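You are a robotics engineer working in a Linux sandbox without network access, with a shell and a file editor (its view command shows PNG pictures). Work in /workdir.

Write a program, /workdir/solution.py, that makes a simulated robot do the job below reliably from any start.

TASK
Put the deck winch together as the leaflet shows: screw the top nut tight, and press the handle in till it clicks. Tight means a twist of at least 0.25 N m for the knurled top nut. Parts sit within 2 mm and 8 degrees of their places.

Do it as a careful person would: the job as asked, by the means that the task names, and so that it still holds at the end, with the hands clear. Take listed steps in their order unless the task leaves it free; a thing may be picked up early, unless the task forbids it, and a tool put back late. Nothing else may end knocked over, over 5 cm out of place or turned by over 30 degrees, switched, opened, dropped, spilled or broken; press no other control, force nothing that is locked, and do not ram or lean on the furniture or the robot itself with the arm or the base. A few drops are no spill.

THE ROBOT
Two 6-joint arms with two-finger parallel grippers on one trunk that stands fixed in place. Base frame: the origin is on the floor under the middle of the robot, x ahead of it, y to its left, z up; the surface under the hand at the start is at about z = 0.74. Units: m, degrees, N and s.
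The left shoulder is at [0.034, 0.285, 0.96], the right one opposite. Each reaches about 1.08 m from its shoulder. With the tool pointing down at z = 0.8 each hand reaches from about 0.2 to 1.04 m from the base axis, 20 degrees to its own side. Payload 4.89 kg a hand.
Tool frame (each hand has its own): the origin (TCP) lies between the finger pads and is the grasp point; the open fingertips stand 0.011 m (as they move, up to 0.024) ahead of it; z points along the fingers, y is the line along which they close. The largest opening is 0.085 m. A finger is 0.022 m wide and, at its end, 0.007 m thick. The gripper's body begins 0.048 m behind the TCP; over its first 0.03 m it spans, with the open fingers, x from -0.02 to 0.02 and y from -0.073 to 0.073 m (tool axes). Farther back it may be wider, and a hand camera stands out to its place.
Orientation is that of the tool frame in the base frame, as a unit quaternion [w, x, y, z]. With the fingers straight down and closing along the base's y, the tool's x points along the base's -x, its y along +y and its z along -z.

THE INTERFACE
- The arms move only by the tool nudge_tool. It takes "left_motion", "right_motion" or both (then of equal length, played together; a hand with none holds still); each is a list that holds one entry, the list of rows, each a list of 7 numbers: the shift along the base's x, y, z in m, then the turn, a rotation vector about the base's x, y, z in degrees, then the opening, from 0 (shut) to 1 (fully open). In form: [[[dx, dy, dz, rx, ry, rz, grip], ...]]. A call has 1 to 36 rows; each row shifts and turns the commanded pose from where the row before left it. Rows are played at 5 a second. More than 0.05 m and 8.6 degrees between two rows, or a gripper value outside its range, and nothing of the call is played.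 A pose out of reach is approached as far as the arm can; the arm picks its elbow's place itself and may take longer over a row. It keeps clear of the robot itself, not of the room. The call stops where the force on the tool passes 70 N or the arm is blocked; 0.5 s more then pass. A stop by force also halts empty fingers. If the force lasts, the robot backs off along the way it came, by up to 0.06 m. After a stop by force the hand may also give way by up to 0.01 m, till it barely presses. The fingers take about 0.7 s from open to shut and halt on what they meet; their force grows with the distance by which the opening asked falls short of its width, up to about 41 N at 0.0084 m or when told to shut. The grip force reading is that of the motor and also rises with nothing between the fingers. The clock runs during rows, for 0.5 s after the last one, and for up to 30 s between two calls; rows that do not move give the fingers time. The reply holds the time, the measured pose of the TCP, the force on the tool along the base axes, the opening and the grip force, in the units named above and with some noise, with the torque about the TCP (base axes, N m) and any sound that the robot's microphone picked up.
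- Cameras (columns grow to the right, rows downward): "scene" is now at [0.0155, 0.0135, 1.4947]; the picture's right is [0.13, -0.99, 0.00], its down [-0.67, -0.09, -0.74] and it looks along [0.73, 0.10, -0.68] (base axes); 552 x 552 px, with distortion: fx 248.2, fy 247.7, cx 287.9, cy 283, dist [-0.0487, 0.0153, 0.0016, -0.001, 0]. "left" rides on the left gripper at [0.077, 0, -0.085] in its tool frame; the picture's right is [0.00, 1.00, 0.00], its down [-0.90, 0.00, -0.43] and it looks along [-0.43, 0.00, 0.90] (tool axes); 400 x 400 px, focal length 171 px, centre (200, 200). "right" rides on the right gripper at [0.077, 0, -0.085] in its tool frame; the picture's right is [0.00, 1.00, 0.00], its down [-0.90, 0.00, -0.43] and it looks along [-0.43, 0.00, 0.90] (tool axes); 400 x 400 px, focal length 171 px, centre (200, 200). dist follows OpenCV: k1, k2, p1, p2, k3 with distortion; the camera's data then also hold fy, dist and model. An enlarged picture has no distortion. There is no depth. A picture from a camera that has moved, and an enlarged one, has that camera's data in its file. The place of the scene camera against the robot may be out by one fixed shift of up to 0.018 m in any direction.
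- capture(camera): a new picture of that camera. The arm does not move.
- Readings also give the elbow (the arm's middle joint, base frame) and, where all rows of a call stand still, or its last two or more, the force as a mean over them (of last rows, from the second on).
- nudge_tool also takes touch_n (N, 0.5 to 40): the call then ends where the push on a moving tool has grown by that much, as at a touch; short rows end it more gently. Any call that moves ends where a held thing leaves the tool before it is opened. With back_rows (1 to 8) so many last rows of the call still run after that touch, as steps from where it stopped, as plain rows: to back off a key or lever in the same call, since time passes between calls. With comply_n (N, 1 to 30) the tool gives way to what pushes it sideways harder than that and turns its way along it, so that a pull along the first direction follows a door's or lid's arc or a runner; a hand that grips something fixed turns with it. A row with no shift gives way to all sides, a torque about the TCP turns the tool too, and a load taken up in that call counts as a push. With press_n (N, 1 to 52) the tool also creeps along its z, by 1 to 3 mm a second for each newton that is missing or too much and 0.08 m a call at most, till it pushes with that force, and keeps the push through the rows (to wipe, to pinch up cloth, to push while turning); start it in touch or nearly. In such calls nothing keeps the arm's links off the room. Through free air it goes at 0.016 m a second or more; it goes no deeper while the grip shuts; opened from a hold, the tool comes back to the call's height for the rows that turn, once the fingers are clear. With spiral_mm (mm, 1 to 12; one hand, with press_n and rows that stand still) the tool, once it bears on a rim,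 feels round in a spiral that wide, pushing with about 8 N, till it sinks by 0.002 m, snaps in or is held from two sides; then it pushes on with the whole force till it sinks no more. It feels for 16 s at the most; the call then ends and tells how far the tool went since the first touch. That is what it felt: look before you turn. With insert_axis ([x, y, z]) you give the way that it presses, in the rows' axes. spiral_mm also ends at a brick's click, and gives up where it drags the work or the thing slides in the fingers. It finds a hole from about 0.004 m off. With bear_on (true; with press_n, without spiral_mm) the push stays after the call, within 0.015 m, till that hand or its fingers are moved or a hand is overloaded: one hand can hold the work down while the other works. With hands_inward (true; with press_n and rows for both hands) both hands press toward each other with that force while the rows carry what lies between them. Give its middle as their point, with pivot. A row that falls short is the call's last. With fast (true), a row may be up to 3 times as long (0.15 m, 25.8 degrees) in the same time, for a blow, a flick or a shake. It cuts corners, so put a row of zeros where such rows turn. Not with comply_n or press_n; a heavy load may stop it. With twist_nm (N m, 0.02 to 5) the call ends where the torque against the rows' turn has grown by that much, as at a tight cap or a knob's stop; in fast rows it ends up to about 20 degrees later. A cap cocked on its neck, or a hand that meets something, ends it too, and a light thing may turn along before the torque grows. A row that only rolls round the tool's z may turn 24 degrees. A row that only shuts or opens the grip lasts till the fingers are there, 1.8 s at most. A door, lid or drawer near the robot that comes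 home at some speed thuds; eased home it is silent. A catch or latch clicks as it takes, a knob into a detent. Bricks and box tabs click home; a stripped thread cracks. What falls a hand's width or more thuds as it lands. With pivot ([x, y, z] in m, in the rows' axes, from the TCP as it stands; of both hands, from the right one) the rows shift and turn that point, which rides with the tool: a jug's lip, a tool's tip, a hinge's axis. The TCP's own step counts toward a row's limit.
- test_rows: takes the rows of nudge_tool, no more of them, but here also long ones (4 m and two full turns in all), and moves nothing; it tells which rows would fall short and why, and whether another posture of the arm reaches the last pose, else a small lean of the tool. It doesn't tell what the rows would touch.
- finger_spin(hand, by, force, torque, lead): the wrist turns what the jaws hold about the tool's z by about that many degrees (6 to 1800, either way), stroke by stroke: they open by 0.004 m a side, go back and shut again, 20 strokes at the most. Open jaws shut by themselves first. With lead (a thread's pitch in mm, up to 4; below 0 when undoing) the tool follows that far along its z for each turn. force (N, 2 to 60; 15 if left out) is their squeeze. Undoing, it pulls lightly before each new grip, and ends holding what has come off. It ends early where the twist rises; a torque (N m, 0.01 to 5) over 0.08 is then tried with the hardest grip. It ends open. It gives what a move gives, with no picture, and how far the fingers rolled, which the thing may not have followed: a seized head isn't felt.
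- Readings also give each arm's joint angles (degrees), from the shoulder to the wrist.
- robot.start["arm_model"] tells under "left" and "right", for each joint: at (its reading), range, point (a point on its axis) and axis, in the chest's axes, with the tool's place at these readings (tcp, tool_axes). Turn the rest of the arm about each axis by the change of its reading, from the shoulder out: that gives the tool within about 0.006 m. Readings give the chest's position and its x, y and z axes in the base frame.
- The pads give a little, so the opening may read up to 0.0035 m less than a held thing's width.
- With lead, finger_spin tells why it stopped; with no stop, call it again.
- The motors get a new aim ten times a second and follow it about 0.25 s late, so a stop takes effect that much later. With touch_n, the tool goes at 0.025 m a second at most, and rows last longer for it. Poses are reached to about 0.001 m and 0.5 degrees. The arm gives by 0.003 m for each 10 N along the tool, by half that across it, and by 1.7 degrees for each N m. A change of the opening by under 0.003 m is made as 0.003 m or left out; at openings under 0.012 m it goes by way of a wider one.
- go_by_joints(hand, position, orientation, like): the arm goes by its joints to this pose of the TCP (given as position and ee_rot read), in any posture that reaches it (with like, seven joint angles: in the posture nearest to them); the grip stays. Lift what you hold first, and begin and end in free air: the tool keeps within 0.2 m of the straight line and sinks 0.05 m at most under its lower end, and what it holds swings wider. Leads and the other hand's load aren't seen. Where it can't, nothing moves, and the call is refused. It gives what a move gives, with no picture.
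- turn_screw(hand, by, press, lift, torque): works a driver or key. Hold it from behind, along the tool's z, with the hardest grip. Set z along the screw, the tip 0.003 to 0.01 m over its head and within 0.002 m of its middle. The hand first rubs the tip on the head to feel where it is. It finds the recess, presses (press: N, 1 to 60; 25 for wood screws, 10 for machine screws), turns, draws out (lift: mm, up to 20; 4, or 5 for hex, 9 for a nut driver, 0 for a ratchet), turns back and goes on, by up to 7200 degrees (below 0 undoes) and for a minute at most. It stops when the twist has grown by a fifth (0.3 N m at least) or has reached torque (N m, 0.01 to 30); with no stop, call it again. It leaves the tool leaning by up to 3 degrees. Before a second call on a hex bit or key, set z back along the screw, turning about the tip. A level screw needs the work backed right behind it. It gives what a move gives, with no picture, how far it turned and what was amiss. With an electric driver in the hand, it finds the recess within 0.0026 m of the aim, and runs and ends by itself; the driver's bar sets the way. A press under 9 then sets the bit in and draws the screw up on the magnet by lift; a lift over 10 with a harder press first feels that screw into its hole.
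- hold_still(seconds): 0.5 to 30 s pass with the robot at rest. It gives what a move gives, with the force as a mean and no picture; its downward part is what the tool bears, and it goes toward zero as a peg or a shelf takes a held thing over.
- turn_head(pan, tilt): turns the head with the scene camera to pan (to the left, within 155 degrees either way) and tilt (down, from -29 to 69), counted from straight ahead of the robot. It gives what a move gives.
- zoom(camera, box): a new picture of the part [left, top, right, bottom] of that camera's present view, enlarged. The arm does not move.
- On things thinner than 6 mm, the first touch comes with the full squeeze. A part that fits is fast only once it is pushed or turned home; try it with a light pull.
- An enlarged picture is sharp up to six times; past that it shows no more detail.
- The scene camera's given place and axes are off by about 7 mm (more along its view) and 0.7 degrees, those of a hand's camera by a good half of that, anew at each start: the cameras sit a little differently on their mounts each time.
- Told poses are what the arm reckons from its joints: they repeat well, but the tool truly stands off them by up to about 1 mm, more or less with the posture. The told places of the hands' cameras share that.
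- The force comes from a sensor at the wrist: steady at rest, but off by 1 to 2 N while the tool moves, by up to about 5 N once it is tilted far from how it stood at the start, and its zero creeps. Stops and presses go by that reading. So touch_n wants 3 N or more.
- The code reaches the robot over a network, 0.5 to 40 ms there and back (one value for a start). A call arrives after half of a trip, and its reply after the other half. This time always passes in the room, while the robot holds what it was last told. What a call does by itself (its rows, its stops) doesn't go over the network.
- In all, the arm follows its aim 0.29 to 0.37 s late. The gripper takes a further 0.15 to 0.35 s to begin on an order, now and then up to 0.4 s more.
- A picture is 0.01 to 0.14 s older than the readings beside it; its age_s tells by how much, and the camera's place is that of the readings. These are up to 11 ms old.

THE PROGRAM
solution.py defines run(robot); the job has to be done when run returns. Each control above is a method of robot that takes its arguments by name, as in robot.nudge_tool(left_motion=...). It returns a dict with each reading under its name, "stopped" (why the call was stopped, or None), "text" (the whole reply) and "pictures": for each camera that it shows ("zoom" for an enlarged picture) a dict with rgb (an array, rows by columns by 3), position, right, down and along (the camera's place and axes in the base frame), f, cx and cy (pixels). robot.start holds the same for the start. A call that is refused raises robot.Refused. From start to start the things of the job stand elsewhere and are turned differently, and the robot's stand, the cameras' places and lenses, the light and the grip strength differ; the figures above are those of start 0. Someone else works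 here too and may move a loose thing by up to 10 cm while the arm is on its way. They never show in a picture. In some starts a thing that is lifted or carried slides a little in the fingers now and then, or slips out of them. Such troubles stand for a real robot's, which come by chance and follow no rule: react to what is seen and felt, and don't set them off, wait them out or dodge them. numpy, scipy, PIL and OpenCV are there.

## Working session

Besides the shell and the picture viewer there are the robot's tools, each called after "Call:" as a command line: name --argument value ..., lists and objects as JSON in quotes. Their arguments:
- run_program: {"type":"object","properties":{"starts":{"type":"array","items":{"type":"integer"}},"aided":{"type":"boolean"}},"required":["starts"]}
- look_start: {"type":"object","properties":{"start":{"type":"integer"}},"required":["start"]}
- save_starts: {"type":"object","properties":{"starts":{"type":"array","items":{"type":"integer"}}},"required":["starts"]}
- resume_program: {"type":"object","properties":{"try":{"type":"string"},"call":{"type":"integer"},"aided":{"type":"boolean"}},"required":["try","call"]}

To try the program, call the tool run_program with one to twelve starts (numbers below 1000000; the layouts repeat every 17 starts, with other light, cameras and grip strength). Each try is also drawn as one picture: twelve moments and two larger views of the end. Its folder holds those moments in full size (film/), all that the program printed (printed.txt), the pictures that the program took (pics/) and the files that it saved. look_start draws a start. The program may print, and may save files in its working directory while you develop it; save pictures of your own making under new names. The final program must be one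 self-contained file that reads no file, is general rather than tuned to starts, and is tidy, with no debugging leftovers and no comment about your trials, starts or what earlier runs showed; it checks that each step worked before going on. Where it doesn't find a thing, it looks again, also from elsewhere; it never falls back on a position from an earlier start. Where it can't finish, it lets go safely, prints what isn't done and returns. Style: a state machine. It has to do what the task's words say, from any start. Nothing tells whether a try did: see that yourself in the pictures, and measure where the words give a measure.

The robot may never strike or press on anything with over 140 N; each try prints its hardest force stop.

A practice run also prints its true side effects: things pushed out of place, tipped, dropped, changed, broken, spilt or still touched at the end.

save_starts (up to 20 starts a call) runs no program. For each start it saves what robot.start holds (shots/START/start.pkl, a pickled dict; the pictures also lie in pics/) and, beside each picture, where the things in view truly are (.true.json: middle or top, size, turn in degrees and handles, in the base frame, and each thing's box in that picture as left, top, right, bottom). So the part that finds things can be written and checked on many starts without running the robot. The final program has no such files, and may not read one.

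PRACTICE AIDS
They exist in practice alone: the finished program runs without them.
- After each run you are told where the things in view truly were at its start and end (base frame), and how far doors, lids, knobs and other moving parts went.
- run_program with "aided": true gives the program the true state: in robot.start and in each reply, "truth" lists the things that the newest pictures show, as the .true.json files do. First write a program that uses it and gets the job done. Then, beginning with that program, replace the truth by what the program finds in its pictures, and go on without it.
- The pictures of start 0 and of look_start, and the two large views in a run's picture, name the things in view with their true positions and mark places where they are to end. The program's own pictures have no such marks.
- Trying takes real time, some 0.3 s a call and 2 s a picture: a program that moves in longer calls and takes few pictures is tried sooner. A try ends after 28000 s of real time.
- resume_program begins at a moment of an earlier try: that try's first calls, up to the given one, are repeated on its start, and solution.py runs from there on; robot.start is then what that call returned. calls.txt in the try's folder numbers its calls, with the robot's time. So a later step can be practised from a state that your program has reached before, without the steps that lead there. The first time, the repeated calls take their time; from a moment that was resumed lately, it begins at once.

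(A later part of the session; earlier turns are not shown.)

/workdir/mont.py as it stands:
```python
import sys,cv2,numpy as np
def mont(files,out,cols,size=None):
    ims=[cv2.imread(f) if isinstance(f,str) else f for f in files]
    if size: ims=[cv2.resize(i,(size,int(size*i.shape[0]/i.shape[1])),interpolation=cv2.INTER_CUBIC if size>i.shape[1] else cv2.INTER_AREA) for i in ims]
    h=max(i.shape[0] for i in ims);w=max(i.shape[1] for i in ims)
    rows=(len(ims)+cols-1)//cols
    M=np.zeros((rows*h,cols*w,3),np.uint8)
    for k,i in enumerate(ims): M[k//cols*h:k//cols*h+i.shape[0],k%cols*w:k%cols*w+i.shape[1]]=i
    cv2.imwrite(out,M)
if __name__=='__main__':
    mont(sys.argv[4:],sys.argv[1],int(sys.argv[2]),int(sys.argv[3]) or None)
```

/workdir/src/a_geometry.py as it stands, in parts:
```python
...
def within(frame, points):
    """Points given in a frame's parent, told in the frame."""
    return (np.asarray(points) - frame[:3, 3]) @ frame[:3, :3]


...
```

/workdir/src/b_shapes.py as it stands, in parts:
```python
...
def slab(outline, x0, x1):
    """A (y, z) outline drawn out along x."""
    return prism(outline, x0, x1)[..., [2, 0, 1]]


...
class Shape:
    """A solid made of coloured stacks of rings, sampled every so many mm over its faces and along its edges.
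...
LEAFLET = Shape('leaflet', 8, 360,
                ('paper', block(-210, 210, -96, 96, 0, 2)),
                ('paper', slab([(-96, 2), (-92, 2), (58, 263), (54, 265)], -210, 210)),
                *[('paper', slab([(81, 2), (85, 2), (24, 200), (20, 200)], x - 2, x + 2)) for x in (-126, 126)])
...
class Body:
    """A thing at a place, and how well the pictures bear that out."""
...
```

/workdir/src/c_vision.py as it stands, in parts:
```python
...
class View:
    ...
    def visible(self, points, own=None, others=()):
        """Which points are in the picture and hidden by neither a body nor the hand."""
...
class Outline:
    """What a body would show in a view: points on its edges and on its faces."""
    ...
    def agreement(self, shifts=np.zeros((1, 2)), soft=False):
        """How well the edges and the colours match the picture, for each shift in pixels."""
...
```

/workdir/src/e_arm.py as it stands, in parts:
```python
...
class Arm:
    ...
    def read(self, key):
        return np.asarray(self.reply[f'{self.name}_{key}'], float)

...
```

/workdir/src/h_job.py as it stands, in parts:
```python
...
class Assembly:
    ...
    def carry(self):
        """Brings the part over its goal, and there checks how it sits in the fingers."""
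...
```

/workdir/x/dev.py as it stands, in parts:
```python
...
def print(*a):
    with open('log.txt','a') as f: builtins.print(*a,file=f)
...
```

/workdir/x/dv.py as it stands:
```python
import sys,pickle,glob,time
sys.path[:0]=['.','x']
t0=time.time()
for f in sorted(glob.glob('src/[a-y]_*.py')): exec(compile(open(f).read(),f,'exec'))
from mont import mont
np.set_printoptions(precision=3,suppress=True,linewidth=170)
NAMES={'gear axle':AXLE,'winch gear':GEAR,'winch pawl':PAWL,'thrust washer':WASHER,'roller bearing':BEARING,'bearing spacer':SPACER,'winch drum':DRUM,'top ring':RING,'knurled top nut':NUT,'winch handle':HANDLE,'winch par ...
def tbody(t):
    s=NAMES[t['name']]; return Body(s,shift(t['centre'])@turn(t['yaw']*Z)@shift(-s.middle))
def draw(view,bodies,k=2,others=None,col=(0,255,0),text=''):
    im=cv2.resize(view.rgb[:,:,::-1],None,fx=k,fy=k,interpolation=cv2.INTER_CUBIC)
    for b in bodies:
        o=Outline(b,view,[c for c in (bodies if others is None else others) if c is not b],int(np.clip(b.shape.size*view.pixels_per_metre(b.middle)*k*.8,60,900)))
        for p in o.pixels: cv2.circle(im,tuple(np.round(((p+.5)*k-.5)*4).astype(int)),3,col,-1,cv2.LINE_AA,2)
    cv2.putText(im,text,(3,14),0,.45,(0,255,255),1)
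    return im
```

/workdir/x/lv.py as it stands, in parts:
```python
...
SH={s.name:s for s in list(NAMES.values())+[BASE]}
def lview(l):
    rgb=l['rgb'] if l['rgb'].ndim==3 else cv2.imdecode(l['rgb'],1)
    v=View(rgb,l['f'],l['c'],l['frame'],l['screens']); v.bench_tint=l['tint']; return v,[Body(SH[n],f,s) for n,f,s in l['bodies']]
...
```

View /workdir/v/a.png

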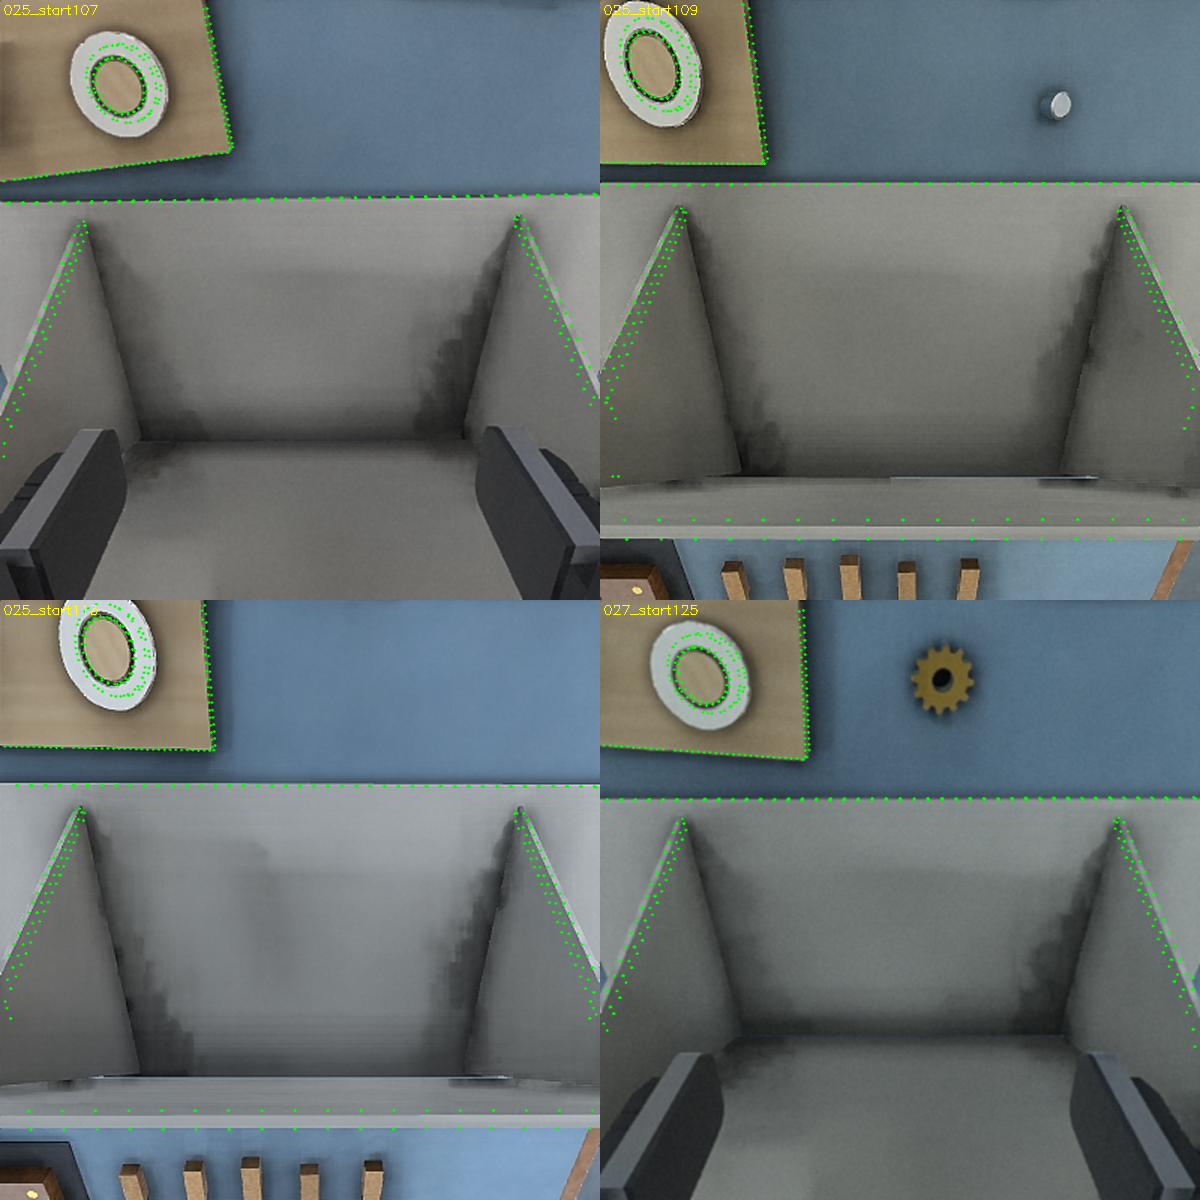

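```bash
cd /workdir && cat src/d_reach.py src/e_arm.py; ls runs/*/log.pkl; cat x/lv.py x/fp.py
```

```text
# ---------------------------------------------------------------- reach and clearance

WIDEST = 0.085
SHOULDER = np.array([0.06, 0.42, 0.96])
UPPER_ARM, FOREARM, WRIST_OFFSET, WRIST_LINK, HAND = 0.425, 0.392, 0.134, 0.1, 0.242
TRUNK = np.linspace([0.08, 0, 0.8], [0.08, 0, 1.5], 8)
JOINT_LIMITS = np.array([(-100, 100), (-60, 100), (7, 150), (-40, 190), (35, 145), (-168, 168)]).T


def links(joints, side):
    """The frames of the elbow, the first and the last wrist joint, and the tool. The left side is 1, the right -1."""
    pan, lift, bend, pitch, sway, roll = joints
    elbow = shift(SHOULDER * [1, side, 1]) @ turn(-side * pan * Z) @ turn(lift * Y) @ shift(UPPER_ARM * Z)
    wrist = elbow @ turn(bend * Y) @ shift(FOREARM * Z) @ turn(-pitch * Y)
    flange = wrist @ shift([WRIST_LINK, -WRIST_OFFSET * side, 0]) @ turn(side * (sway - 90) * X) @ turn(side * roll * Z)
    return elbow, wrist, flange, flange @ turn(180 * Y) @ shift(HAND * Z)


def tool_at(joints, side):
    return links(joints, side)[-1]


def solve(tool, side):
    """The joint angles that bring the tool to a pose; out of reach, the elbow comes out straight."""
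    x, y, z = carry(tool, -HAND * Z) - SHOULDER * [1, side, 1]
    out = np.sqrt(max(x * x + y * y - WRIST_OFFSET ** 2, 0))
    pan = heading([x, y]) + heading([out, WRIST_OFFSET * side])
    hand = turn(-pan * Z)[:3, :3] @ tool[:3, :3] * [-1, 1, -1]
    dip = np.arctan2(hand[0, 2], hand[2, 2])
    out, z = out - WRIST_LINK * np.cos(dip), z + WRIST_LINK * np.sin(dip)
    bend = np.arccos(np.clip((out * out + z * z - UPPER_ARM ** 2 - FOREARM ** 2) / (2 * UPPER_ARM * FOREARM), -1, 1))
    lift = np.arctan2(out, z) - np.arctan2(FOREARM * np.sin(bend), UPPER_ARM + FOREARM * np.cos(bend))
    sway, roll = np.arcsin(np.clip(-hand[1, 2], -1, 1)), np.arctan2(hand[1, 0], hand[1, 1])
    return np.degrees([-side * np.radians(pan), lift, bend, lift + bend - dip, np.pi / 2 + side * sway, side * roll])


def in_limits(joints):
    return bool(((joints > JOINT_LIMITS[0]) & (joints < JOINT_LIMITS[1])).all())


def strain(joints):
    """How awkward a posture is."""
    if not in_limits(joints):
        return np.inf
    return abs(joints[5]) / 500 + abs(joints[4] - 90) / 150 + 0.7 * ramp(joints[2], 35, 7)


def fingertip(opening):
    """How far the fingertips stand ahead of the TCP."""
    return np.sqrt(0.05715 ** 2 - (opening / 2 - 0.0064) ** 2) - 0.03345


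def hand_boxes(opening):
    """The hand as boxes in the tool frame, each given by its low and its high corner."""
    half, tip = opening / 2 / MM, fingertip(opening) / MM
    finger = [(-11, 11, half, half + 7.5, tip - 38, tip),
              (-12, 12, half, half + 13.5, tip - 45, tip - 6),
              (-18, 18, half, half + 31, tip - 62, tip - 39),
              (-20, 20, 0.6 * half + 1.5, max(half + 31, 69), -95, tip - 55)]
    other_finger = [(x0, x1, -y1, -y0, z0, z1) for x0, x1, y0, y1, z0, z1 in finger]
    housing = [(-20, 20, -42, 42, -100, -48), (-38, 38, -38, 38, -170, -98), (-57, -30, -15, 15, -120, -80)]
    camera = [(65, 101, -16, 16, -116, -80), (38, 75, -16, 16, -126, -100)]
    return np.array(finger + other_finger + housing + camera).reshape(-1, 3, 2).transpose(0, 2, 1) * MM


def skeleton(joints, side):
    """Points along the forearm and the wrist, whose skin lies some 0.05 m from them."""
    elbow, wrist, flange, tool = links(joints, side)
    bones = [(elbow[:3, 3], wrist[:3, 3]), carry(wrist, [0.02 * side * Y, -0.134 * side * Y]),
             (carry(wrist, [-0.01, -0.134 * side, 0]), flange[:3, 3]), carry(tool, [-0.265 * Z, -0.19 * Z])]
    return np.concatenate([np.linspace(*bone, count) for bone, count in zip(bones, (9, 5, 4, 3))])


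class Clutter:
    """The things that an arm has to keep clear of, how far off their places may be, and how low the hand may go."""

    def __init__(self, bodies, other_arm, doubt=0.0, floor=TABLE):
        points = np.concatenate([body.points for body in bodies] + [[9 * Z]])
        self.points = points[points[:, 2] > floor + 0.5 * MM]
        self.tree, self.other_arm = KDTree(self.points), KDTree(np.r_[other_arm, TRUNK])
        self.base = next((body for body in bodies if body.shape is BASE), None)
        self.doubt, self.floor, self.horizon = doubt, floor, 0.03 + doubt

    def distance(self, points, radius=0.0):
        return self.tree.query(points, distance_upper_bound=self.horizon + radius)[0].min() - radius - self.doubt

    def hand_height(self, tool, opening):
        """How far the hand's lowest corner is above the floor."""
        return tool[2, 3] + (hand_boxes(opening) * tool[2, :3]).min(1).sum(1).min() - self.floor

    def hand_gap(self, tool, opening):
        near = within(tool, self.points[self.tree.query_ball_point(carry(tool, -0.07 * Z), 0.115 + self.horizon)])
        near = np.ascontiguousarray(near.T, np.float32)
        return min(np.maximum(low[:, None] - near, near - high[:, None]).max(0).min(initial=self.horizon)
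                   for low, high in np.float32(hand_boxes(opening))) - self.doubt

    def arm_gap(self, joints, side):
        """The arm's leeway to the things, to the robot itself, and to whatever stands beyond the mat."""
        bones, tool = skeleton(joints, side), tool_at(joints, side)
        extremes = np.r_[bones, carry(tool, [(0, 0, 0), (0.06, 0, -0.1), (0, 0.03, -0.06), (0, -0.03, -0.06)])]
        fence = np.maximum(inside_mat(extremes, self.base), extremes[:, 2] - TABLE - 0.25).min() if self.base else 1
        return min(self.distance(bones, 0.05), fence + 0.01, self.other_arm.query(extremes)[0].min() - 0.14)

    def body_gap(self, body):
        points = body.points[::len(body.points) // 400 + 1]
        return min(self.distance(points), points[:, 2].min() - self.floor)


# ---------------------------------------------------------------- one arm with its hand and camera

MOUNT = shift([0.077, 0, -0.085]) @ turn(-25.4 * Y) @ turn(90 * Z)
STILL = np.zeros(6)
MOST_ROWS = 36
BERTH = 0.016
PARKED = np.array([-27, -15, 105, 90, 90, 0.0])


class Trouble(Exception):
    """A step did not work out."""


def picture_frame(picture):
    axes = np.array([picture['right'], picture['down'], picture['along']]).T
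    return pose(Rotation.from_matrix(axes).as_matrix(), picture['position'])


def enlarge(robot, camera, whole, point, span):
    """An enlarged picture of so many metres round a point, as the camera tells it."""
    half = np.clip(span / 2 * whole.pixels_per_metre(point), whole.width / 12, whole.width / 2)
    middle = np.clip(whole.project(point)[0], half, whole.width - half)
    picture = robot.zoom(camera=camera, box=np.r_[middle - half, middle + half].tolist())['pictures']['zoom']
    return View(picture['rgb'], picture['f'], (picture['cx'] - 0.5, picture['cy'] - 0.5), picture_frame(picture))


class Arm:
    """Moves one arm. Its poses are true ones: the arm's own reckoning is put right by the calibration."""

    def __init__(self, robot, name, side):
        self.robot, self.name, self.side = robot, name, side
        self.reply = robot.start
        picture = robot.start['pictures'][name]
        self.lens = picture['rgb'], picture['f'], (picture['cx'], picture['cy'])
        self.aim = self.told
        self.opening = WIDEST
        self.mount, self.joint_errors, self.stand = MOUNT, np.zeros(6), np.eye(4)
        self.bench_tint = None
        self.load = self.partner = None
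        self.tried = []

    def read(self, key):
        return np.asarray(self.reply[f'{self.name}_{key}'], float)

    @property
    def told(self):
        return pose(Rotation.from_quat(np.roll(self.read('ee_rot'), -1)).as_matrix(), self.read('position'))

    def true(self, told):
        return self.stand @ tool_at(solve(told, self.side) + self.joint_errors, self.side)

    def reckoned(self, tool):
        return tool_at(solve(inverse(self.stand) @ tool, self.side) - self.joint_errors, self.side)

    @property
    def tool(self):
        return self.true(self.told)

    @property
    def joints(self):
        return solve(self.tool, self.side)

    @property
    def width(self):
        return float(np.clip(self.read('gripper_width'), 0, WIDEST))

    @property
    def held(self):
        return self.load.moved(self.tool)

    def reluctance(self, tool):
        """How awkward a pose is, the more so if poses like it have been tried time and again."""
        joints = solve(tool, self.side)
        likeness = sum(ramp(abs(joints - other).max(), 60, 0) for other in self.tried)
        return strain(joints) + 0.5 * max(likeness - 1, 0)

    def order(self, control, **options):
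        """Runs a control, takes its readings, and makes sure that a load is still in the hand."""
        self.reply = self.partner.reply = control(**options)
        self.aim = self.told
        if self.load and ('left the tool' in (self.reply['stopped'] or '') or self.width < self.opening + 2 * MM):
            raise Trouble(f'the {self.load.shape.name} slipped out of the hand')
        return self.reply

    def play(self, rows, **options):
        """Plays rows of shifts and turns; tells why they were stopped, if they were."""
        rows = [[*map(float, row), float(self.opening / WIDEST)] for row in rows]
        for first in range(0, len(rows), MOST_ROWS):
            motion = {f'{self.name}_motion': [rows[first:first + MOST_ROWS]]}
            if self.order(self.robot.nudge_tool, **motion, **options)['stopped']:
                break
        return self.reply['stopped']

    def follow(self, tools, **options):
        """Goes through a list of poses, one to a row; tells why it did not get to the end, if it did not."""
        aims = [self.aim] + [self.reckoned(tool) for tool in tools]
        rows = [np.r_[after[:3, 3] - before[:3, 3], turn_between(before, after)]
                for before, after in itertools.pairwise(aims)]
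        if stopped := self.play(rows + [STILL, STILL], **options):
            return stopped
        aim = aims[-1]
        lag = self.told[:3, 3] - aim[:3, 3]
        if length(lag) > 5 * MM:
            return 'the arm fell short'
        trust = max(0.3, ramp(length(lag), MM, 2.5 * MM))
        self.aim = shift(trust * lag) @ turn_about(aim[:3, 3], 0.3 * turn_between(aim, self.told)) @ aim
        return None

    def glide(self, goal, step=0.012, **options):
        """Goes to a pose in a straight line."""
        start = self.true(self.aim)
        offset, twist = goal[:3, 3] - start[:3, 3], turn_between(start, goal)
        count = int(np.ceil(max(length(offset) / step, length(twist) / 5, 1)))
        return self.follow([shift(offset * part) @ turn_about(start[:3, 3], twist * part) @ start
                            for part in np.arange(1, count + 1) / count], **options)

    def rise(self, height):
        """Goes straight up; after a press, the first go is partly spent on easing the arm."""
        goal = shift(height * Z) @ self.true(self.aim)
        return self.glide(goal) and self.glide(goal)

    def set_opening(self, opening):
        self.opening = float(np.clip(opening, 0, WIDEST))
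        self.play([STILL] * 4)

    def gap(self, joints, clutter):
        """The least leeway that the arm, the hand and its load have in a posture."""
        tool = tool_at(joints, self.side)
        return min(clutter.arm_gap(joints, self.side), clutter.hand_gap(tool, self.width),
                   clutter.hand_height(tool, self.width), clutter.body_gap(self.load.moved(tool)) if self.load else 1)

    def raised(self, joints, height):
        """A posture with the shoulder drawn back till the tool is at a height."""
        while tool_at(joints, self.side)[2, 3] < height and joints[1] > -40:
            joints = joints - [0, 1, 0, 1, 0, 0]
        return joints

    def spaced(self, start, end, fineness=1):
        """Postures from one to another, the first left out, near enough to each other for a row each."""
        tools = [tool_at(joints, self.side) for joints in np.linspace(start, end, 9)]
        rows = max(max(length(after[:3, 3] - before[:3, 3]) / 0.035, length(turn_between(before, after)) / 7)
                   for before, after in itertools.pairwise(tools))
        return list(np.linspace(start, end, int(np.ceil(8 * rows * fineness)) + 1)[1:])

    def low_detours(self, start, end):
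        """Ways between two postures, as lists of corners, that keep a load low over the bench as far as they can."""
        first, last = (tool_at(joints, self.side)[2, 3] for joints in (start, end))
        for climb, share, rise in itertools.product((0, 0.04, 0.09), (0.8, 0.55, 0.3), (0, 0.04)):
            via = tool_at(start + share * (end - start), self.side)
            low = solve(shift((first + rise - via[2, 3]) * Z) @ via, self.side)
            if in_limits(low):
                yield [start, self.raised(start, first + rise), low,
                       self.raised(low, last + climb), self.raised(end, last + climb), end]

    def detours(self, start, end):
        """Ways between two postures, as lists of corners: low, over the loose things, higher still, and drawn in."""
        if self.load:
            yield from self.low_detours(start, end)
        for height, far_height in (0.16, 0.16), (0.22, 0.22), (0.3, 0.3), (0.42, 0.42), (0, 0), (0.26, 0), (0, 0.26):
            yield [start, self.raised(start, TABLE + height), self.raised(end, TABLE + far_height), end]
        drawn_in = [np.r_[joints[0], -10, 100, joints[3] - joints[1] - joints[2] + 90, joints[4:]]
                    for joints in (start, end)]
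        for height, far_height in itertools.product((0.32, 0.17, 0), repeat=2):
            yield [start, self.raised(start, TABLE + height), *drawn_in, self.raised(end, TABLE + far_height), end]

    def ways_out(self, tool, clutter, shortest):
        """Straight ways of at least a length from a pose into the open, as lists of postures, the shortest first."""
        start, step = solve(tool, self.side), 0.012
        least = min(self.gap(start, clutter), 0.01) - 1.5 * MM
        level = [unit(np.cross(turn(yaw * Z)[:3, :3] @ tool[:3, 1], Z)) for yaw in range(0, 360, 45)]
        directions = [Z] + [unit(aside + up * Z) for up in (1.5, 0.4, 0) for aside in level]
        ways = [(direction, [start]) for direction in directions]
        while ways:
            direction, way = ways.pop(0)
            gap, onward = self.gap(way[-1], clutter), solve(shift(step * len(way) * direction) @ tool, self.side)
            if gap > BERTH + 5 * MM and step * len(way) > shortest:
                yield way
                if len(way) == 1:
                    return
            elif gap > least and in_limits(onward) and len(way) < 20:
                ways.append((direction, way + [onward]))

    def route(self, goal, clutter, exits=(0, 0.15)):
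        """Postures on a way to a pose that keeps the arm, the hand and its load clear of everything, or None."""
        @cache
        def clear(start, end):
            postures = self.spaced(start, end, fineness=3)
            return all(self.gap(joints, clutter) > BERTH for joints in postures[::-5] + postures)

        for lengths in itertools.product(exits, repeat=2):
            ends = [list(itertools.islice(self.ways_out(tool, clutter, shortest), 3))
                    for tool, shortest in zip((self.tool, goal), lengths)]
            for way_out, way_in in itertools.product(*ends):
                for corners in self.detours(way_out[-1], way_in[-1]):
                    legs = [(start, end) for start, end in itertools.pairwise(corners) if length(end - start)]
                    if all(clear(tuple(start), tuple(end)) for start, end in legs[-1:] + legs):
                        passage = [joints for start, end in legs for joints in self.spaced(start, end) + [end]]
                        return way_out + passage + way_in[::-1]
        return None

    def travel(self, goal, clutter):
        """Goes to a pose by a clear way."""
        postures = self.route(goal, clutter)
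        if not postures:
            raise Trouble(f'there is no clear way for the {self.name} arm')
        stopped = self.follow([tool_at(joints, self.side) for joints in postures[1:]])
        nearly_there = length((self.tool - goal)[:3, 3]) < 0.012 and length(self.read('wrist_force')) < 6
        if self.reply['stopped'] or stopped and not nearly_there:
            raise Trouble(f'the {self.name} arm was stopped on its way: {stopped}')

    def camera(self, tool):
        """What the camera's view would be like at a pose of the tool, with both hands in its way."""
        screens = [(tool, *box) for box in hand_boxes(self.width)[:9]]
        if self.partner.load:
            screens += [(self.partner.tool, *box) for box in hand_boxes(self.partner.width)]
        return View(*self.lens, tool @ self.mount, screens)

    def photograph(self, point, span, colour_weight=0.8):
        """A picture of so many metres round a point, taken from where the hand is."""
        whole = self.camera(self.tool)
        view = enlarge(self.robot, self.name, whole, point, span)
        view.told = pose((view.frame @ inverse(MOUNT))[:3, :3], self.read('position'))
        view.frame, view.screens, view.colour_weight = self.true(view.told) @ self.mount, whole.screens, colour_weight
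        self.bench_tint = view.balance(self.bench_tint)
        return view
runs/004_start0/log.pkl
runs/005_start17/log.pkl
runs/006_start0/log.pkl
runs/006_start1/log.pkl
runs/006_start3/log.pkl
runs/006_start8/log.pkl
runs/007_start13/log.pkl
runs/009_start2/log.pkl
runs/009_start4/log.pkl
runs/009_start6/log.pkl
runs/010_start2/log.pkl
runs/010_start6/log.pkl
runs/010_start9/log.pkl
runs/011_start1/log.pkl
runs/011_start2/log.pkl
runs/011_start6/log.pkl
runs/012_start9/log.pkl
runs/013_start0/log.pkl
runs/013_start1/log.pkl
runs/013_start10/log.pkl
runs/013_start2/log.pkl
runs/013_start3/log.pkl
runs/013_start4/log.pkl
runs/013_start5/log.pkl
runs/013_start6/log.pkl
runs/013_start9/log.pkl
runs/014_start0/log.pkl
runs/014_start10/log.pkl
runs/014_start11/log.pkl
runs/014_start12/log.pkl
runs/014_start13/log.pkl
runs/014_start15/log.pkl
runs/014_start3/log.pkl
runs/014_start5/log.pkl
runs/014_start7/log.pkl
runs/014_start8/log.pkl
runs/015_start12/log.pkl
runs/015_start13/log.pkl
runs/015_start15/log.pkl
runs/015_start16/log.pkl
runs/015_start5/log.pkl
runs/015_start8/log.pkl
runs/016_start12/log.pkl
runs/016_start16/log.pkl
runs/016_start2/log.pkl
runs/016_start7/log.pkl
runs/017_start18/log.pkl
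runs/017_start19/log.pkl
runs/017_start23/log.pkl
runs/018_start24/log.pkl
runs/018_start27/log.pkl
runs/018_start28/log.pkl
runs/018_start30/log.pkl
runs/019_start27/log.pkl
runs/020_start27/log.pkl
runs/021_start22/log.pkl
runs/022_start20/log.pkl
runs/023_start102/log.pkl
runs/023_start103/log.pkl
runs/023_start104/log.pkl
runs/023_start105/log.pkl
runs/023_start106/log.pkl
runs/023_start107/log.pkl
runs/024_start40/log.pkl
runs/024_start41/log.pkl
runs/024_start42/log.pkl
runs/024_start43/log.pkl
runs/024_start44/log.pkl
runs/025_start107/log.pkl
runs/025_start108/log.pkl
runs/025_start109/log.pkl
runs/025_start111/log.pkl
runs/025_start112/log.pkl
runs/025_start113/log.pkl
runs/025_start114/log.pkl
runs/025_start115/log.pkl
runs/025_start116/log.pkl
runs/025_start117/log.pkl
runs/025_start118/log.pkl
runs/026_start110/log.pkl
runs/027_start124/log.pkl
runs/027_start125/log.pkl
runs/027_start126/log.pkl
runs/028_start135/log.pkl
runs/028_start137/log.pkl
runs/028_start140/log.pkl
exec(open('/workdir/x/dv.py').read())
import re
SH={s.name:s for s in list(NAMES.values())+[BASE]}
def lview(l):
    rgb=l['rgb'] if l['rgb'].ndim==3 else cv2.imdecode(l['rgb'],1)
    v=View(rgb,l['f'],l['c'],l['frame'],l['screens']); v.bench_tint=l['tint']; return v,[Body(SH[n],f,s) for n,f,s in l['bodies']]
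if __name__=='__main__':
    L=pickle.load(open(f'runs/{sys.argv[1]}/log.pkl','rb'))
    I=[i for i,l in enumerate(L) if re.search(sys.argv[2],l['tag'])]
    if len(sys.argv)>5: I=[i for i in I if int(sys.argv[5])<=i<int(sys.argv[6])]
    ims=[]
    for i in I:
        v,B=lview(L[i]); k=int(sys.argv[4])/v.width
        ims.append(draw(v,B[:1],k,others=B,text=f"{i} {L[i]['tag']} "+(f"{B[0].score:.2f}" if B else '')))
    mont(ims,'v/a.png',int(sys.argv[3]))
# re-run take_stock on logged follow-up pictures of steel parts
exec(open('x/lv.py').read().split("if __name__")[0])
for r in sys.argv[1:]:
    L=pickle.load(open(r+'/log.pkl','rb')); n=0
    for i,l in enumerate(L):
        if l.get('wanted',[''])[0] not in('pawl','gear axle'): continue
        v,B=lview(l); known=[Body(SH[n],f,s) for n,f,s in l['known']]; n+=1
        N=take_stock([SH[w] for w in l['wanted']],[v],known)
        d=lambda B:[(b.shape.name,round(b.score,2),(b.middle/MM).round().tolist(),round(angle(b.axis,Z))) for b in B]
        if len(N)!=len(B) or any(a.shape is not b.shape or length(a.middle-b.middle)>.003 for a,b in zip(N,B)): print(r[5:],i,d(B),'->',d(N),flush=True)
    print(r,n,'pictures')
```

```bash
cd /workdir && cat > x/rib.py <<'EOF'
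exec(open('x/lv.py').read().split("if __name__")[0])
D=[]
for r in ['025_start107','025_start109','025_start113','027_start125','025_start116']:
    L=pickle.load(open(f'runs/{r}/log.pkl','rb')); K=[l for l in L if l['tag'].startswith('locate')][0]
    known=[Body(SH[n],f,s) for n,f,s in K['known']]
    for l in [l for l in L if l['tag'].startswith(('search','calibrate'))]:
        v,_=lview(l)
        for b in known:
            if b.shape is LEAFLET:
                p=carry(b.frame,[(x,.06,z) for x in(-.126,.126) for z in (.01,.06)])
                if v.visible(p).sum()>=2 and within(b.frame,v.eye)[1]>.02: D.append((v,b,known))
print(len(D))
def web(x,y,z,t=2):
    yt=-92+150*(z-2)/261
    return Shape('w',4,360,*[('paper',slab([(-92,2),(y,2),(yt,z)],s*x-t,s*x+t)) for s in(-1,1)])
def sc(*a):
    s=web(*a); return np.mean([Outline(Body(s,b.frame),v,[Body(SHEETONLY,b.frame)]).agreement()[0,0] for v,b,k in D])
SHEETONLY=Shape('s',8,360,('paper', slab([(-96, 2), (-92, 2), (58, 263), (54, 265)], -210, 210)))
best=[126,85,200,2]
for it in range(2):
    for i,vals in enumerate([(124,125,126,127,128),(82,84,85,86,88),(190,200,205,210,215,220,230),(1,1.5,2,2.5)]):
        res=[(round(sc(*best[:i],x,*best[i+1:]),3),x) for x in vals]; print(res,flush=True); best[i]=max(res)[1]
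print(best)
s=web(*best)
mont([draw(v,[Body(s,b.frame)],500/v.width,others=[]) for v,b,k in D[::max(1,len(D)//9)][:9]],'v/a.png',3)
EOF
timeout 550 python x/rib.py
```

```text
21
[(np.float64(0.42), 124), (np.float64(0.38), 125), (np.float64(0.359), 126), (np.float64(0.374), 127), (np.float64(0.351), 128)]
[(np.float64(0.37), 82), (np.float64(0.415), 84), (np.float64(0.42), 85), (np.float64(0.405), 86), (np.float64(0.405), 88)]
[(np.float64(0.388), 190), (np.float64(0.42), 200), (np.float64(0.413), 205), (np.float64(0.39), 210), (np.float64(0.396), 215), (np.float64(0.454), 220), (np.float64(0.43), 230)]
[(np.float64(0.407), 1), (np.float64(0.436), 1.5), (np.float64(0.454), 2), (np.float64(0.441), 2.5)]
[(np.float64(0.454), 124), (np.float64(0.399), 125), (np.float64(0.344), 126), (np.float64(0.389), 127), (np.float64(0.351), 128)]
[(np.float64(0.378), 82), (np.float64(0.398), 84), (np.float64(0.454), 85), (np.float64(0.449), 86), (np.float64(0.391), 88)]
[(np.float64(0.388), 190), (np.float64(0.42), 200), (np.float64(0.413), 205), (np.float64(0.39), 210), (np.float64(0.396), 215), (np.float64(0.454), 220), (np.float64(0.43), 230)]
[(np.float64(0.407), 1), (np.float64(0.436), 1.5), (np.float64(0.454), 2), (np.float64(0.441), 2.5)]
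[124, 85, 220, 2]
```

View /workdir/v/a.png

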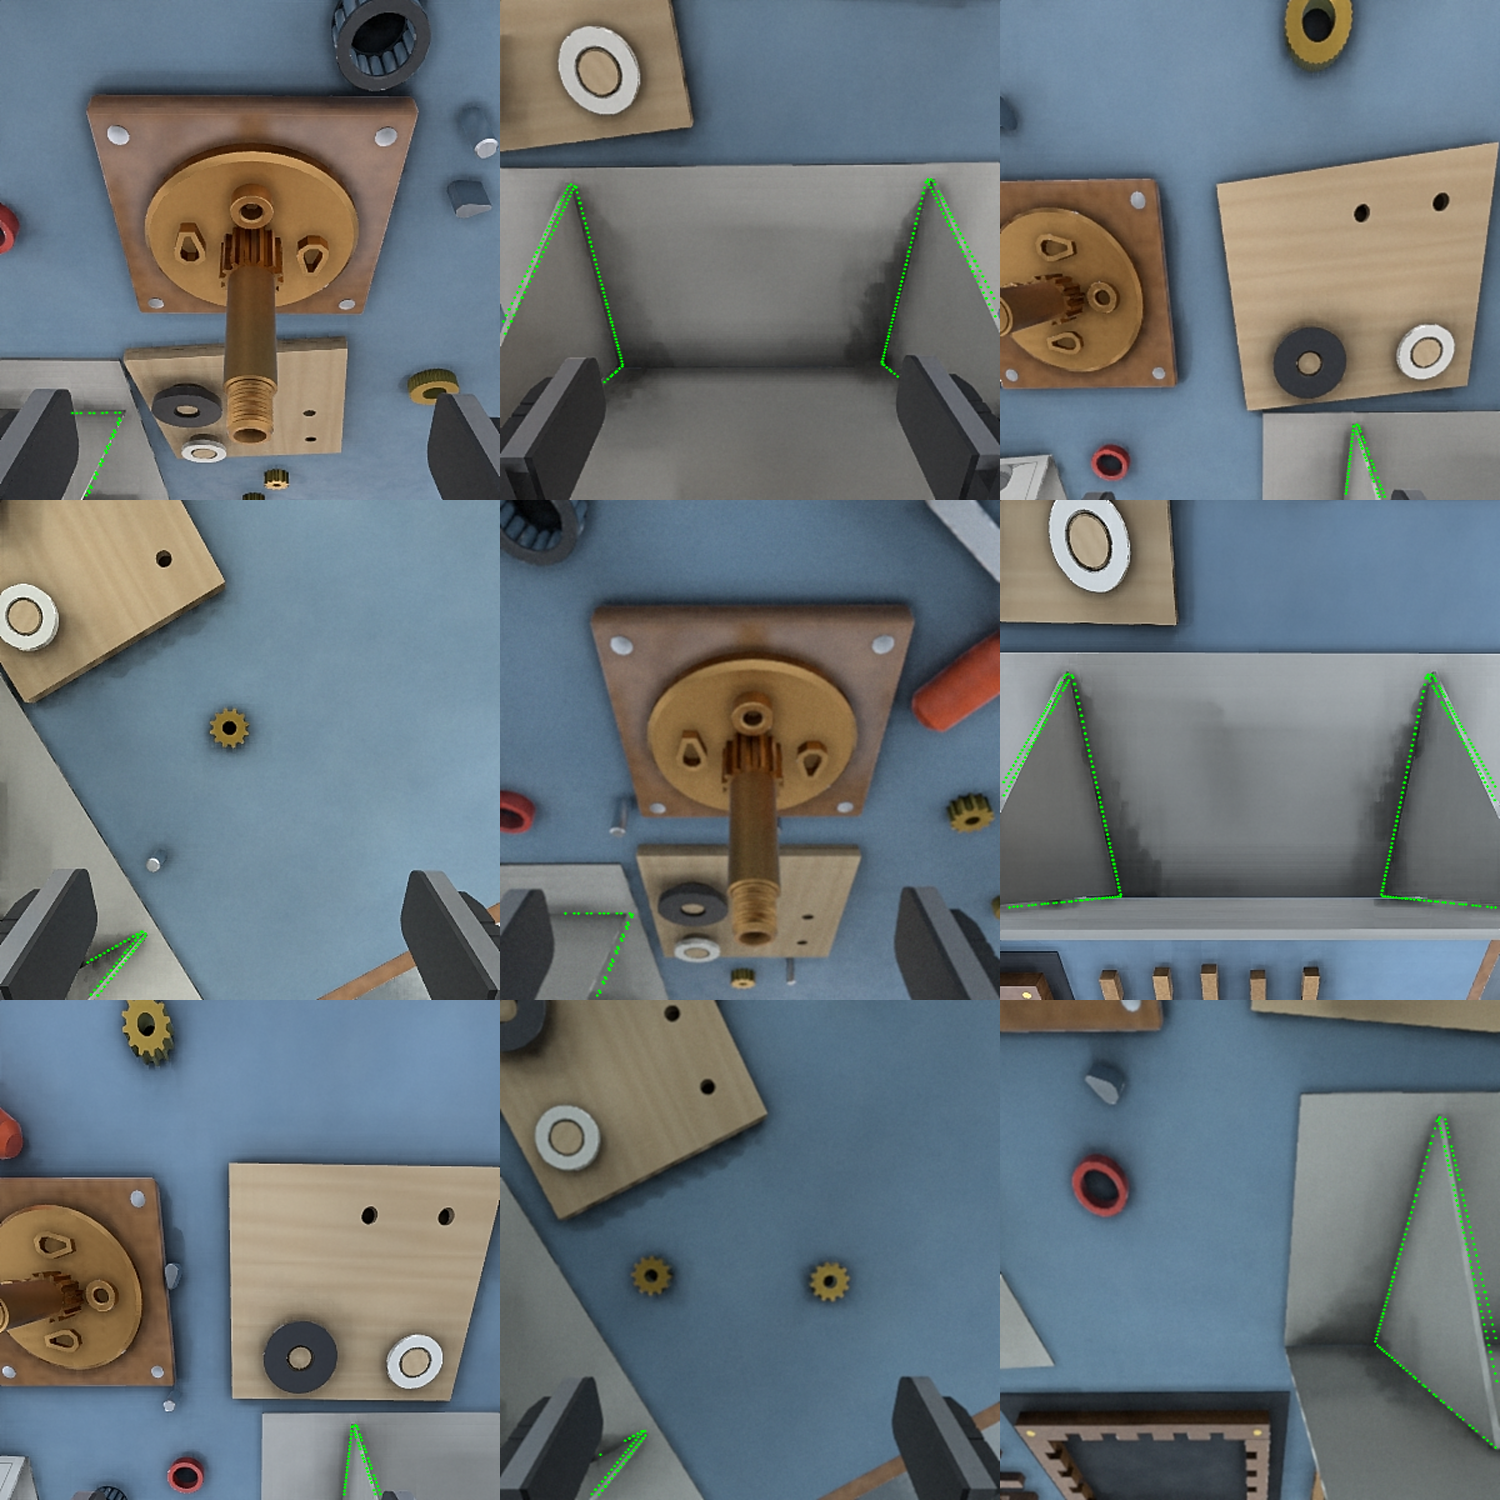

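```bash
cd /workdir && cat x/dv.py | head -30; cat x/rec.py x/dev.py; python - <<'EOF'
import pickle
L=pickle.load(open('runs/025_start107/log.pkl','rb'))
print([(i,l['tag'],[b[0] for b in l['bodies']][:2]) for i,l in enumerate(L[:32])])
print(L[0].keys())
EOF
```

```text
import sys,pickle,glob,time
sys.path[:0]=['.','x']
t0=time.time()
for f in sorted(glob.glob('src/[a-y]_*.py')): exec(compile(open(f).read(),f,'exec'))
from mont import mont
np.set_printoptions(precision=3,suppress=True,linewidth=170)
NAMES={'gear axle':AXLE,'winch gear':GEAR,'winch pawl':PAWL,'thrust washer':WASHER,'roller bearing':BEARING,'bearing spacer':SPACER,'winch drum':DRUM,'top ring':RING,'knurled top nut':NUT,'winch handle':HANDLE,'winch parts board':BOARD,'handle rest':REST,'leaflet':LEAFLET}
def tbody(t):
    s=NAMES[t['name']]; return Body(s,shift(t['centre'])@turn(t['yaw']*Z)@shift(-s.middle))
def draw(view,bodies,k=2,others=None,col=(0,255,0),text=''):
    im=cv2.resize(view.rgb[:,:,::-1],None,fx=k,fy=k,interpolation=cv2.INTER_CUBIC)
    for b in bodies:
        o=Outline(b,view,[c for c in (bodies if others is None else others) if c is not b],int(np.clip(b.shape.size*view.pixels_per_metre(b.middle)*k*.8,60,900)))
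        for p in o.pixels: cv2.circle(im,tuple(np.round(((p+.5)*k-.5)*4).astype(int)),3,col,-1,cv2.LINE_AA,2)
    cv2.putText(im,text,(3,14),0,.45,(0,255,255),1)
    return im

import pickle,time
np.set_printoptions(precision=2,suppress=True,linewidth=200)
NAMES={'gear axle':AXLE,'winch gear':GEAR,'winch pawl':PAWL,'thrust washer':WASHER,'roller bearing':BEARING,'bearing spacer':SPACER,'winch drum':DRUM,'top ring':RING,'knurled top nut':NUT,'winch handle':HANDLE,'winch parts board':BOARD,'handle rest':REST,'leaflet':LEAFLET}
def tbody(t):
    s=NAMES[t['name']]; return Body(s,shift(t['centre'])@turn(t['yaw']*Z)@shift(-s.middle))
class Spy:
    def __init__(s,r): s._r=r; s.start=r.start; s.Refused=r.Refused; s.truth=r.start.get('truth'); s.n=0
    def __getattr__(s,k):
        def f(**a):
            o=getattr(s._r,k)(**a); s.n+=1
            if o.get('truth'): s.truth=o['truth']
            if 'left the tool' in (o.get('stopped') or ''): print('   DROP',s.n,o['stopped'][:40],o['left_position'],o['right_position'],o['left_gripper_width'],o['right_gripper_width'])
            if time.time()-T0>LIMIT: raise RuntimeError('watchdog')
            return o
        return f
LOG=[]
def rec(tag,v,*bodies):
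    LOG.append(dict(tag=tag,rgb=v.rgb,f=v.focal,c=v.centre,frame=v.frame,screens=v.screens,tint=v.bench_tint,bodies=[(b.shape.name,b.frame,b.score) for b in bodies]))
def save(): pickle.dump(LOG,open('log.pkl','wb'))
def rep(arm,tag,ref=None):
    l=arm.reply; extra=[x for x in l['text'].split('\n') if x and not x.startswith(('left','right','chest','head','t:'))]
    d=arm.tool[:3,3]/MM if ref is None else np.r_[(arm.tool[:3,3]-ref[:3,3])/MM,turn_between(ref,arm.tool)]
    print('  ',arm.robot.n,tag,d,'F',arm.read('wrist_force'),'M',arm.read('moment'),'w %.1f'%(arm.width/MM),arm.read('grip_force'),[x.replace('the force on the tool changed by as much as was asked','TOUCH').split('; the commanded')[0] for x in extra] or '')
def diff(a,b): return np.r_[(a.middle-b.middle)/MM,turn_between(b.frame,a.frame)]

def _wrap(cls,name,after=None,before=None):
    f=getattr(cls,name,None)
    if not f: return
    def g(self,*a,**k):
        if before: before(self,*a,**k)
        r=f(self,*a,**k)
        if after: after(self,r,*a,**k)
        return r
    g.__name__=name; setattr(cls,name,g)
import builtins,traceback
def print(*a):
    with open('log.txt','a') as f: builtins.print(*a,file=f)
LIMIT=2400; T0=time.time(); JOB=[None]; STATE=['']; SNAP={}; FITS=[]; SEEN={}
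def _tr(b):
    T=[t for t in (JOB[0].robot.truth or []) if NAMES.get(t['name']) is b.shape]
    if not T: return ''
    t=min(T,key=lambda t:length(t['centre']-b.middle)); return 'err %s tt %d'%(((b.middle-t['centre'])/MM).round(1),t['tilt'])
def _b(b): return 'None' if not b else '%s %.2f %s yaw %.0f tilt %.0f'%(b.shape.name,b.score,(b.middle/MM).round(1),heading(b.frame[:3,0]),angle(b.axis,Z))
def _pack(B): return [(b.shape.name,b.frame,b.score) for b in B if b]
def _state(name):
    def f(s):
        STATE[0]=name; print('[%d t%.0f r%.0f c%.0f] %s %s'%(s.robot.n,max(a.reply['t'] for a in s.bench.arms),time.time()-T0,time.process_time(),name,s.steps[0].shape.name if s.steps else ''))
        if name in('locate','search'):
            b=s.bench; SNAP[s.robot.n]=dict(state=name,n=len(s.steps),base=b.base.frame,lists=[_pack(x) for x in(b.furniture,b.loose,b.fitted,b.mirages)],last=s.last_place,df=(b.doubt,b.floor),
                arms=[dict(mount=a.mount,joint_errors=a.joint_errors,stand=a.stand,bench_tint=a.bench_tint,opening=a.opening,aim=a.aim,reply={k:v for k,v in a.reply.items() if k not in('pictures','truth','arm_model')}) for a in b.arms])
        if name=='approach': t=s.transfer; print('   plan',t.arm.name,'pick lean %.0f put lean %.0f'%(angle(t.pick.tool[:3,2],-Z),angle(t.put.tool[:3,2],-Z)),'w %.1f cost %.2f %.2f %.2f goal %.1f'%(t.grasp.width/MM,t.grasp.cost,t.pick.cost,t.put.cost,t.goal.cost),_b(t.goal.body) if t.goal.cost else '')
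    return f
for _n in 'find_base calibrate search locate approach grasp carry gauge set_down insert inspect screw_nut unscrew_nut swing_handle press_handle make_room take_away recover put_aside finish'.split():
    _wrap(Assembly,_n,before=_state(_n))
def _photo(s,v,*a,**k):
    LOG.append(dict(tag='%s#%d'%(STATE[0],s.robot.n),rgb=cv2.imencode('.png',v.rgb)[1].ravel(),f=v.focal,c=v.centre,frame=v.frame,told=v.told,arm=s.name,w=s.width,screens=v.screens,tint=v.bench_tint,cw=v.colour_weight,bodies=[],known=_pack(JOB[0].bench.bodies()),truth=s.robot.truth,held=_pack([s.held] if s.load else []))); v.log=LOG[-1]
_wrap(Arm,'photograph',_photo)
def _study(s,r,p):
    print('   study',_b(r),_tr(r or p))
    for l in LOG[SEEN['n']:]: l['bodies']=_pack([r or p])
_wrap(Bench,'study',_study,lambda *a:SEEN.update(n=len(LOG)))
def _trc(s,r,seat):
    b=best_of(FITS[-4:]); print('   trace',_b(b),_tr(b))
    for l in LOG[-2:]: l['bodies']=_pack([b]); l['tag']='trace'
_wrap(Bench,'trace',_trc)
def _lu(s,r,arm):
    b=best_of(FITS[-2:]); print('   load',r,'%.2f %s'%(b.score,diff(b.moved(inverse(arm.tool)),arm.load)),'nominal',_tr(arm.held)); LOG[-1]['bodies']=_pack([b])
_wrap(Bench,'load_unmoved',_lu)
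def _gl(s,r,arm):
    print('   gauged %.2f %s'%(r.score,diff(r,arm.load)),_tr(r.moved(arm.tool)))
    for l in LOG[-4:]:
        if l['tag'].startswith('gauge'): l['bodies']=_pack([r.moved(arm.tool)])
_wrap(Bench,'gauge_load',_gl)
def _se(s,r,*a):
    for b in s.furniture+s.loose:
        if not hasattr(b,'said'): b.said=1; print('   known',_b(b),getattr(b,'tr',''))
_wrap(Bench,'search',_se)
def _sv(s,r):
    for l,b in zip(LOG[-len(s.furniture):],s.furniture): l['bodies']=_pack([b]); l['tag']='survey'
    print('   survey',['%.2f'%b.score for b in FITS[-4:]])
_wrap(Bench,'survey',_sv)
_wrap(Bench,'overview',lambda s,r,*a:print('   overview',[_b(b) for b in s.bodies()]))
_wrap(Bench,'calibrate',lambda s,r,S:print('   cal',r,len(S),(s.base.frame[:3,3]/MM).round(1),'%.2f'%heading(s.base.frame[:3,0]),*[np.r_[(a.mount-MOUNT)[:3,3]/MM,a.stand[2,3]/MM] for a in s.arms]))
def _order(s,r,c,**k):
    if STATE[0] in('grasp','insert','screw_nut','unscrew_nut','press_handle','set_down','swing_handle','drag') and len(k)>1 or r['stopped'] or 'heard' in r['text']:
        t=JOB[0].transfer; st=t and (t.pick if STATE[0]=='grasp' else t.put)
        rep(s,' '.join('%s=%s'%(a[:6],b) for a,b in k.items() if 'motion' not in a and a not in('insert_axis','hand')),st.tool if st else None)
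_wrap(Arm,'order',_order)
_wrap(Arm,'follow',lambda s,r,T,**k:r and 'short' in r and rep(s,'SHORT %s'%s.joints.round(),T[-1]))
_refine=refine
def refine(*a):
    r=_refine(*a); FITS.append(r); del FITS[:-4]; return r
_take=take_stock
def take_stock(w,V,k):
    r=_take(w,V,k)
    for b in r: b.tr=_tr(b)
    if len(V)==1 and hasattr(V[0],'log') and STATE[0]=='search':
        V[0].log['bodies']=_pack(r); V[0].log['tag']+=' '+w[0].name; V[0].log['wanted']=[x.name for x in w]
    return r
def _sits(s,r):
    b=best_of(FITS[-3:] if s.shape is GEAR else FITS[-1:]); LOG[-1]['bodies']=_pack([b]); print('   sits',r,'%.2f'%b.score,diff(b,s.seat.body),_tr(s.seat.body))
_wrap(Assembly,'sits',_sits)
def run(robot):
    robot=Spy(robot)
    if RESUME:
        import base64,zlib
        R=pickle.loads(zlib.decompress(base64.b64decode(RESUME))); robot.n=R['call']
        robot.start={**R['arms'][0]['reply'],'pictures':{h:dict(rgb=np.zeros((400,400,3),np.uint8),f=171.4,cx=200,cy=200) for h in('left','right')}}
    job=JOB[0]=Assembly(robot)
    if RESUME:
        b=job.bench; SH={s.name:s for s in NAMES.values()}
        b.base=Body(BASE,R['base']); b.furniture,b.loose,b.fitted,b.mirages=[[Body(SH[n],f,s) for n,f,s in x] for x in R['lists']]; b.doubt,b.floor=R['df']
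        for a,d in zip(b.arms,R['arms']): a.__dict__.update(d)
        job.steps=STEPS[-R['n']:]; job.last_place=R['last']; job.find_base=getattr(job,R['state'])
    if ONLY:
        f=job.locate
        def first():
            job.steps=[STEPS[i] for i in ONLY if i>=0]; job.locate=f; return f if job.steps else None
        job.locate=first
    try: job.run()
    except Exception: print(traceback.format_exc()); builtins.print(traceback.format_exc()[-600:])
    finally: save(); pickle.dump(SNAP,open('snap.pkl','wb')); builtins.print('left',len(job.steps))
[(0, 'calibrate#7', []), (1, 'calibrate#9', []), (2, 'calibrate#11', []), (3, 'calibrate#13', []), (4, 'calibrate#15', []), (5, 'calibrate#17', []), (6, 'calibrate#20', []), (7, 'calibrate#22', []), (8, 'calibrate#24', []), (9, 'calibrate#26', []), (10, 'calibrate#28', []), (11, 'calibrate#30', []), (12, 'survey', ['parts board']), (13, 'survey', ['leaflet']), (14, 'survey', ['leaflet']), (15, 'search#39', []), (16, 'search#41', []), (17, 'search#43', []), (18, 'search#45', []), (19, 'search#47', []), (20, 'search#49', []), (21, 'search#52', []), (22, 'search#54', []), (23, 'search#56', []), (24, 'search#58', []), (25, 'search#60', []), (26, 'search#62', []), (27, 'search#64 drum', ['drum']), (28, 'search#66 handle', ['handle']), (29, 'search#69 bearing spacer', ['bearing spacer']), (30, 'search#71 gear', ['top nut']), (31, 'search#73 gear', ['gear'])]
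dict_keys(['tag', 'rgb', 'f', 'c', 'frame', 'told', 'arm', 'w', 'screens', 'tint', 'cw', 'bodies', 'known', 'truth', 'held'])
```

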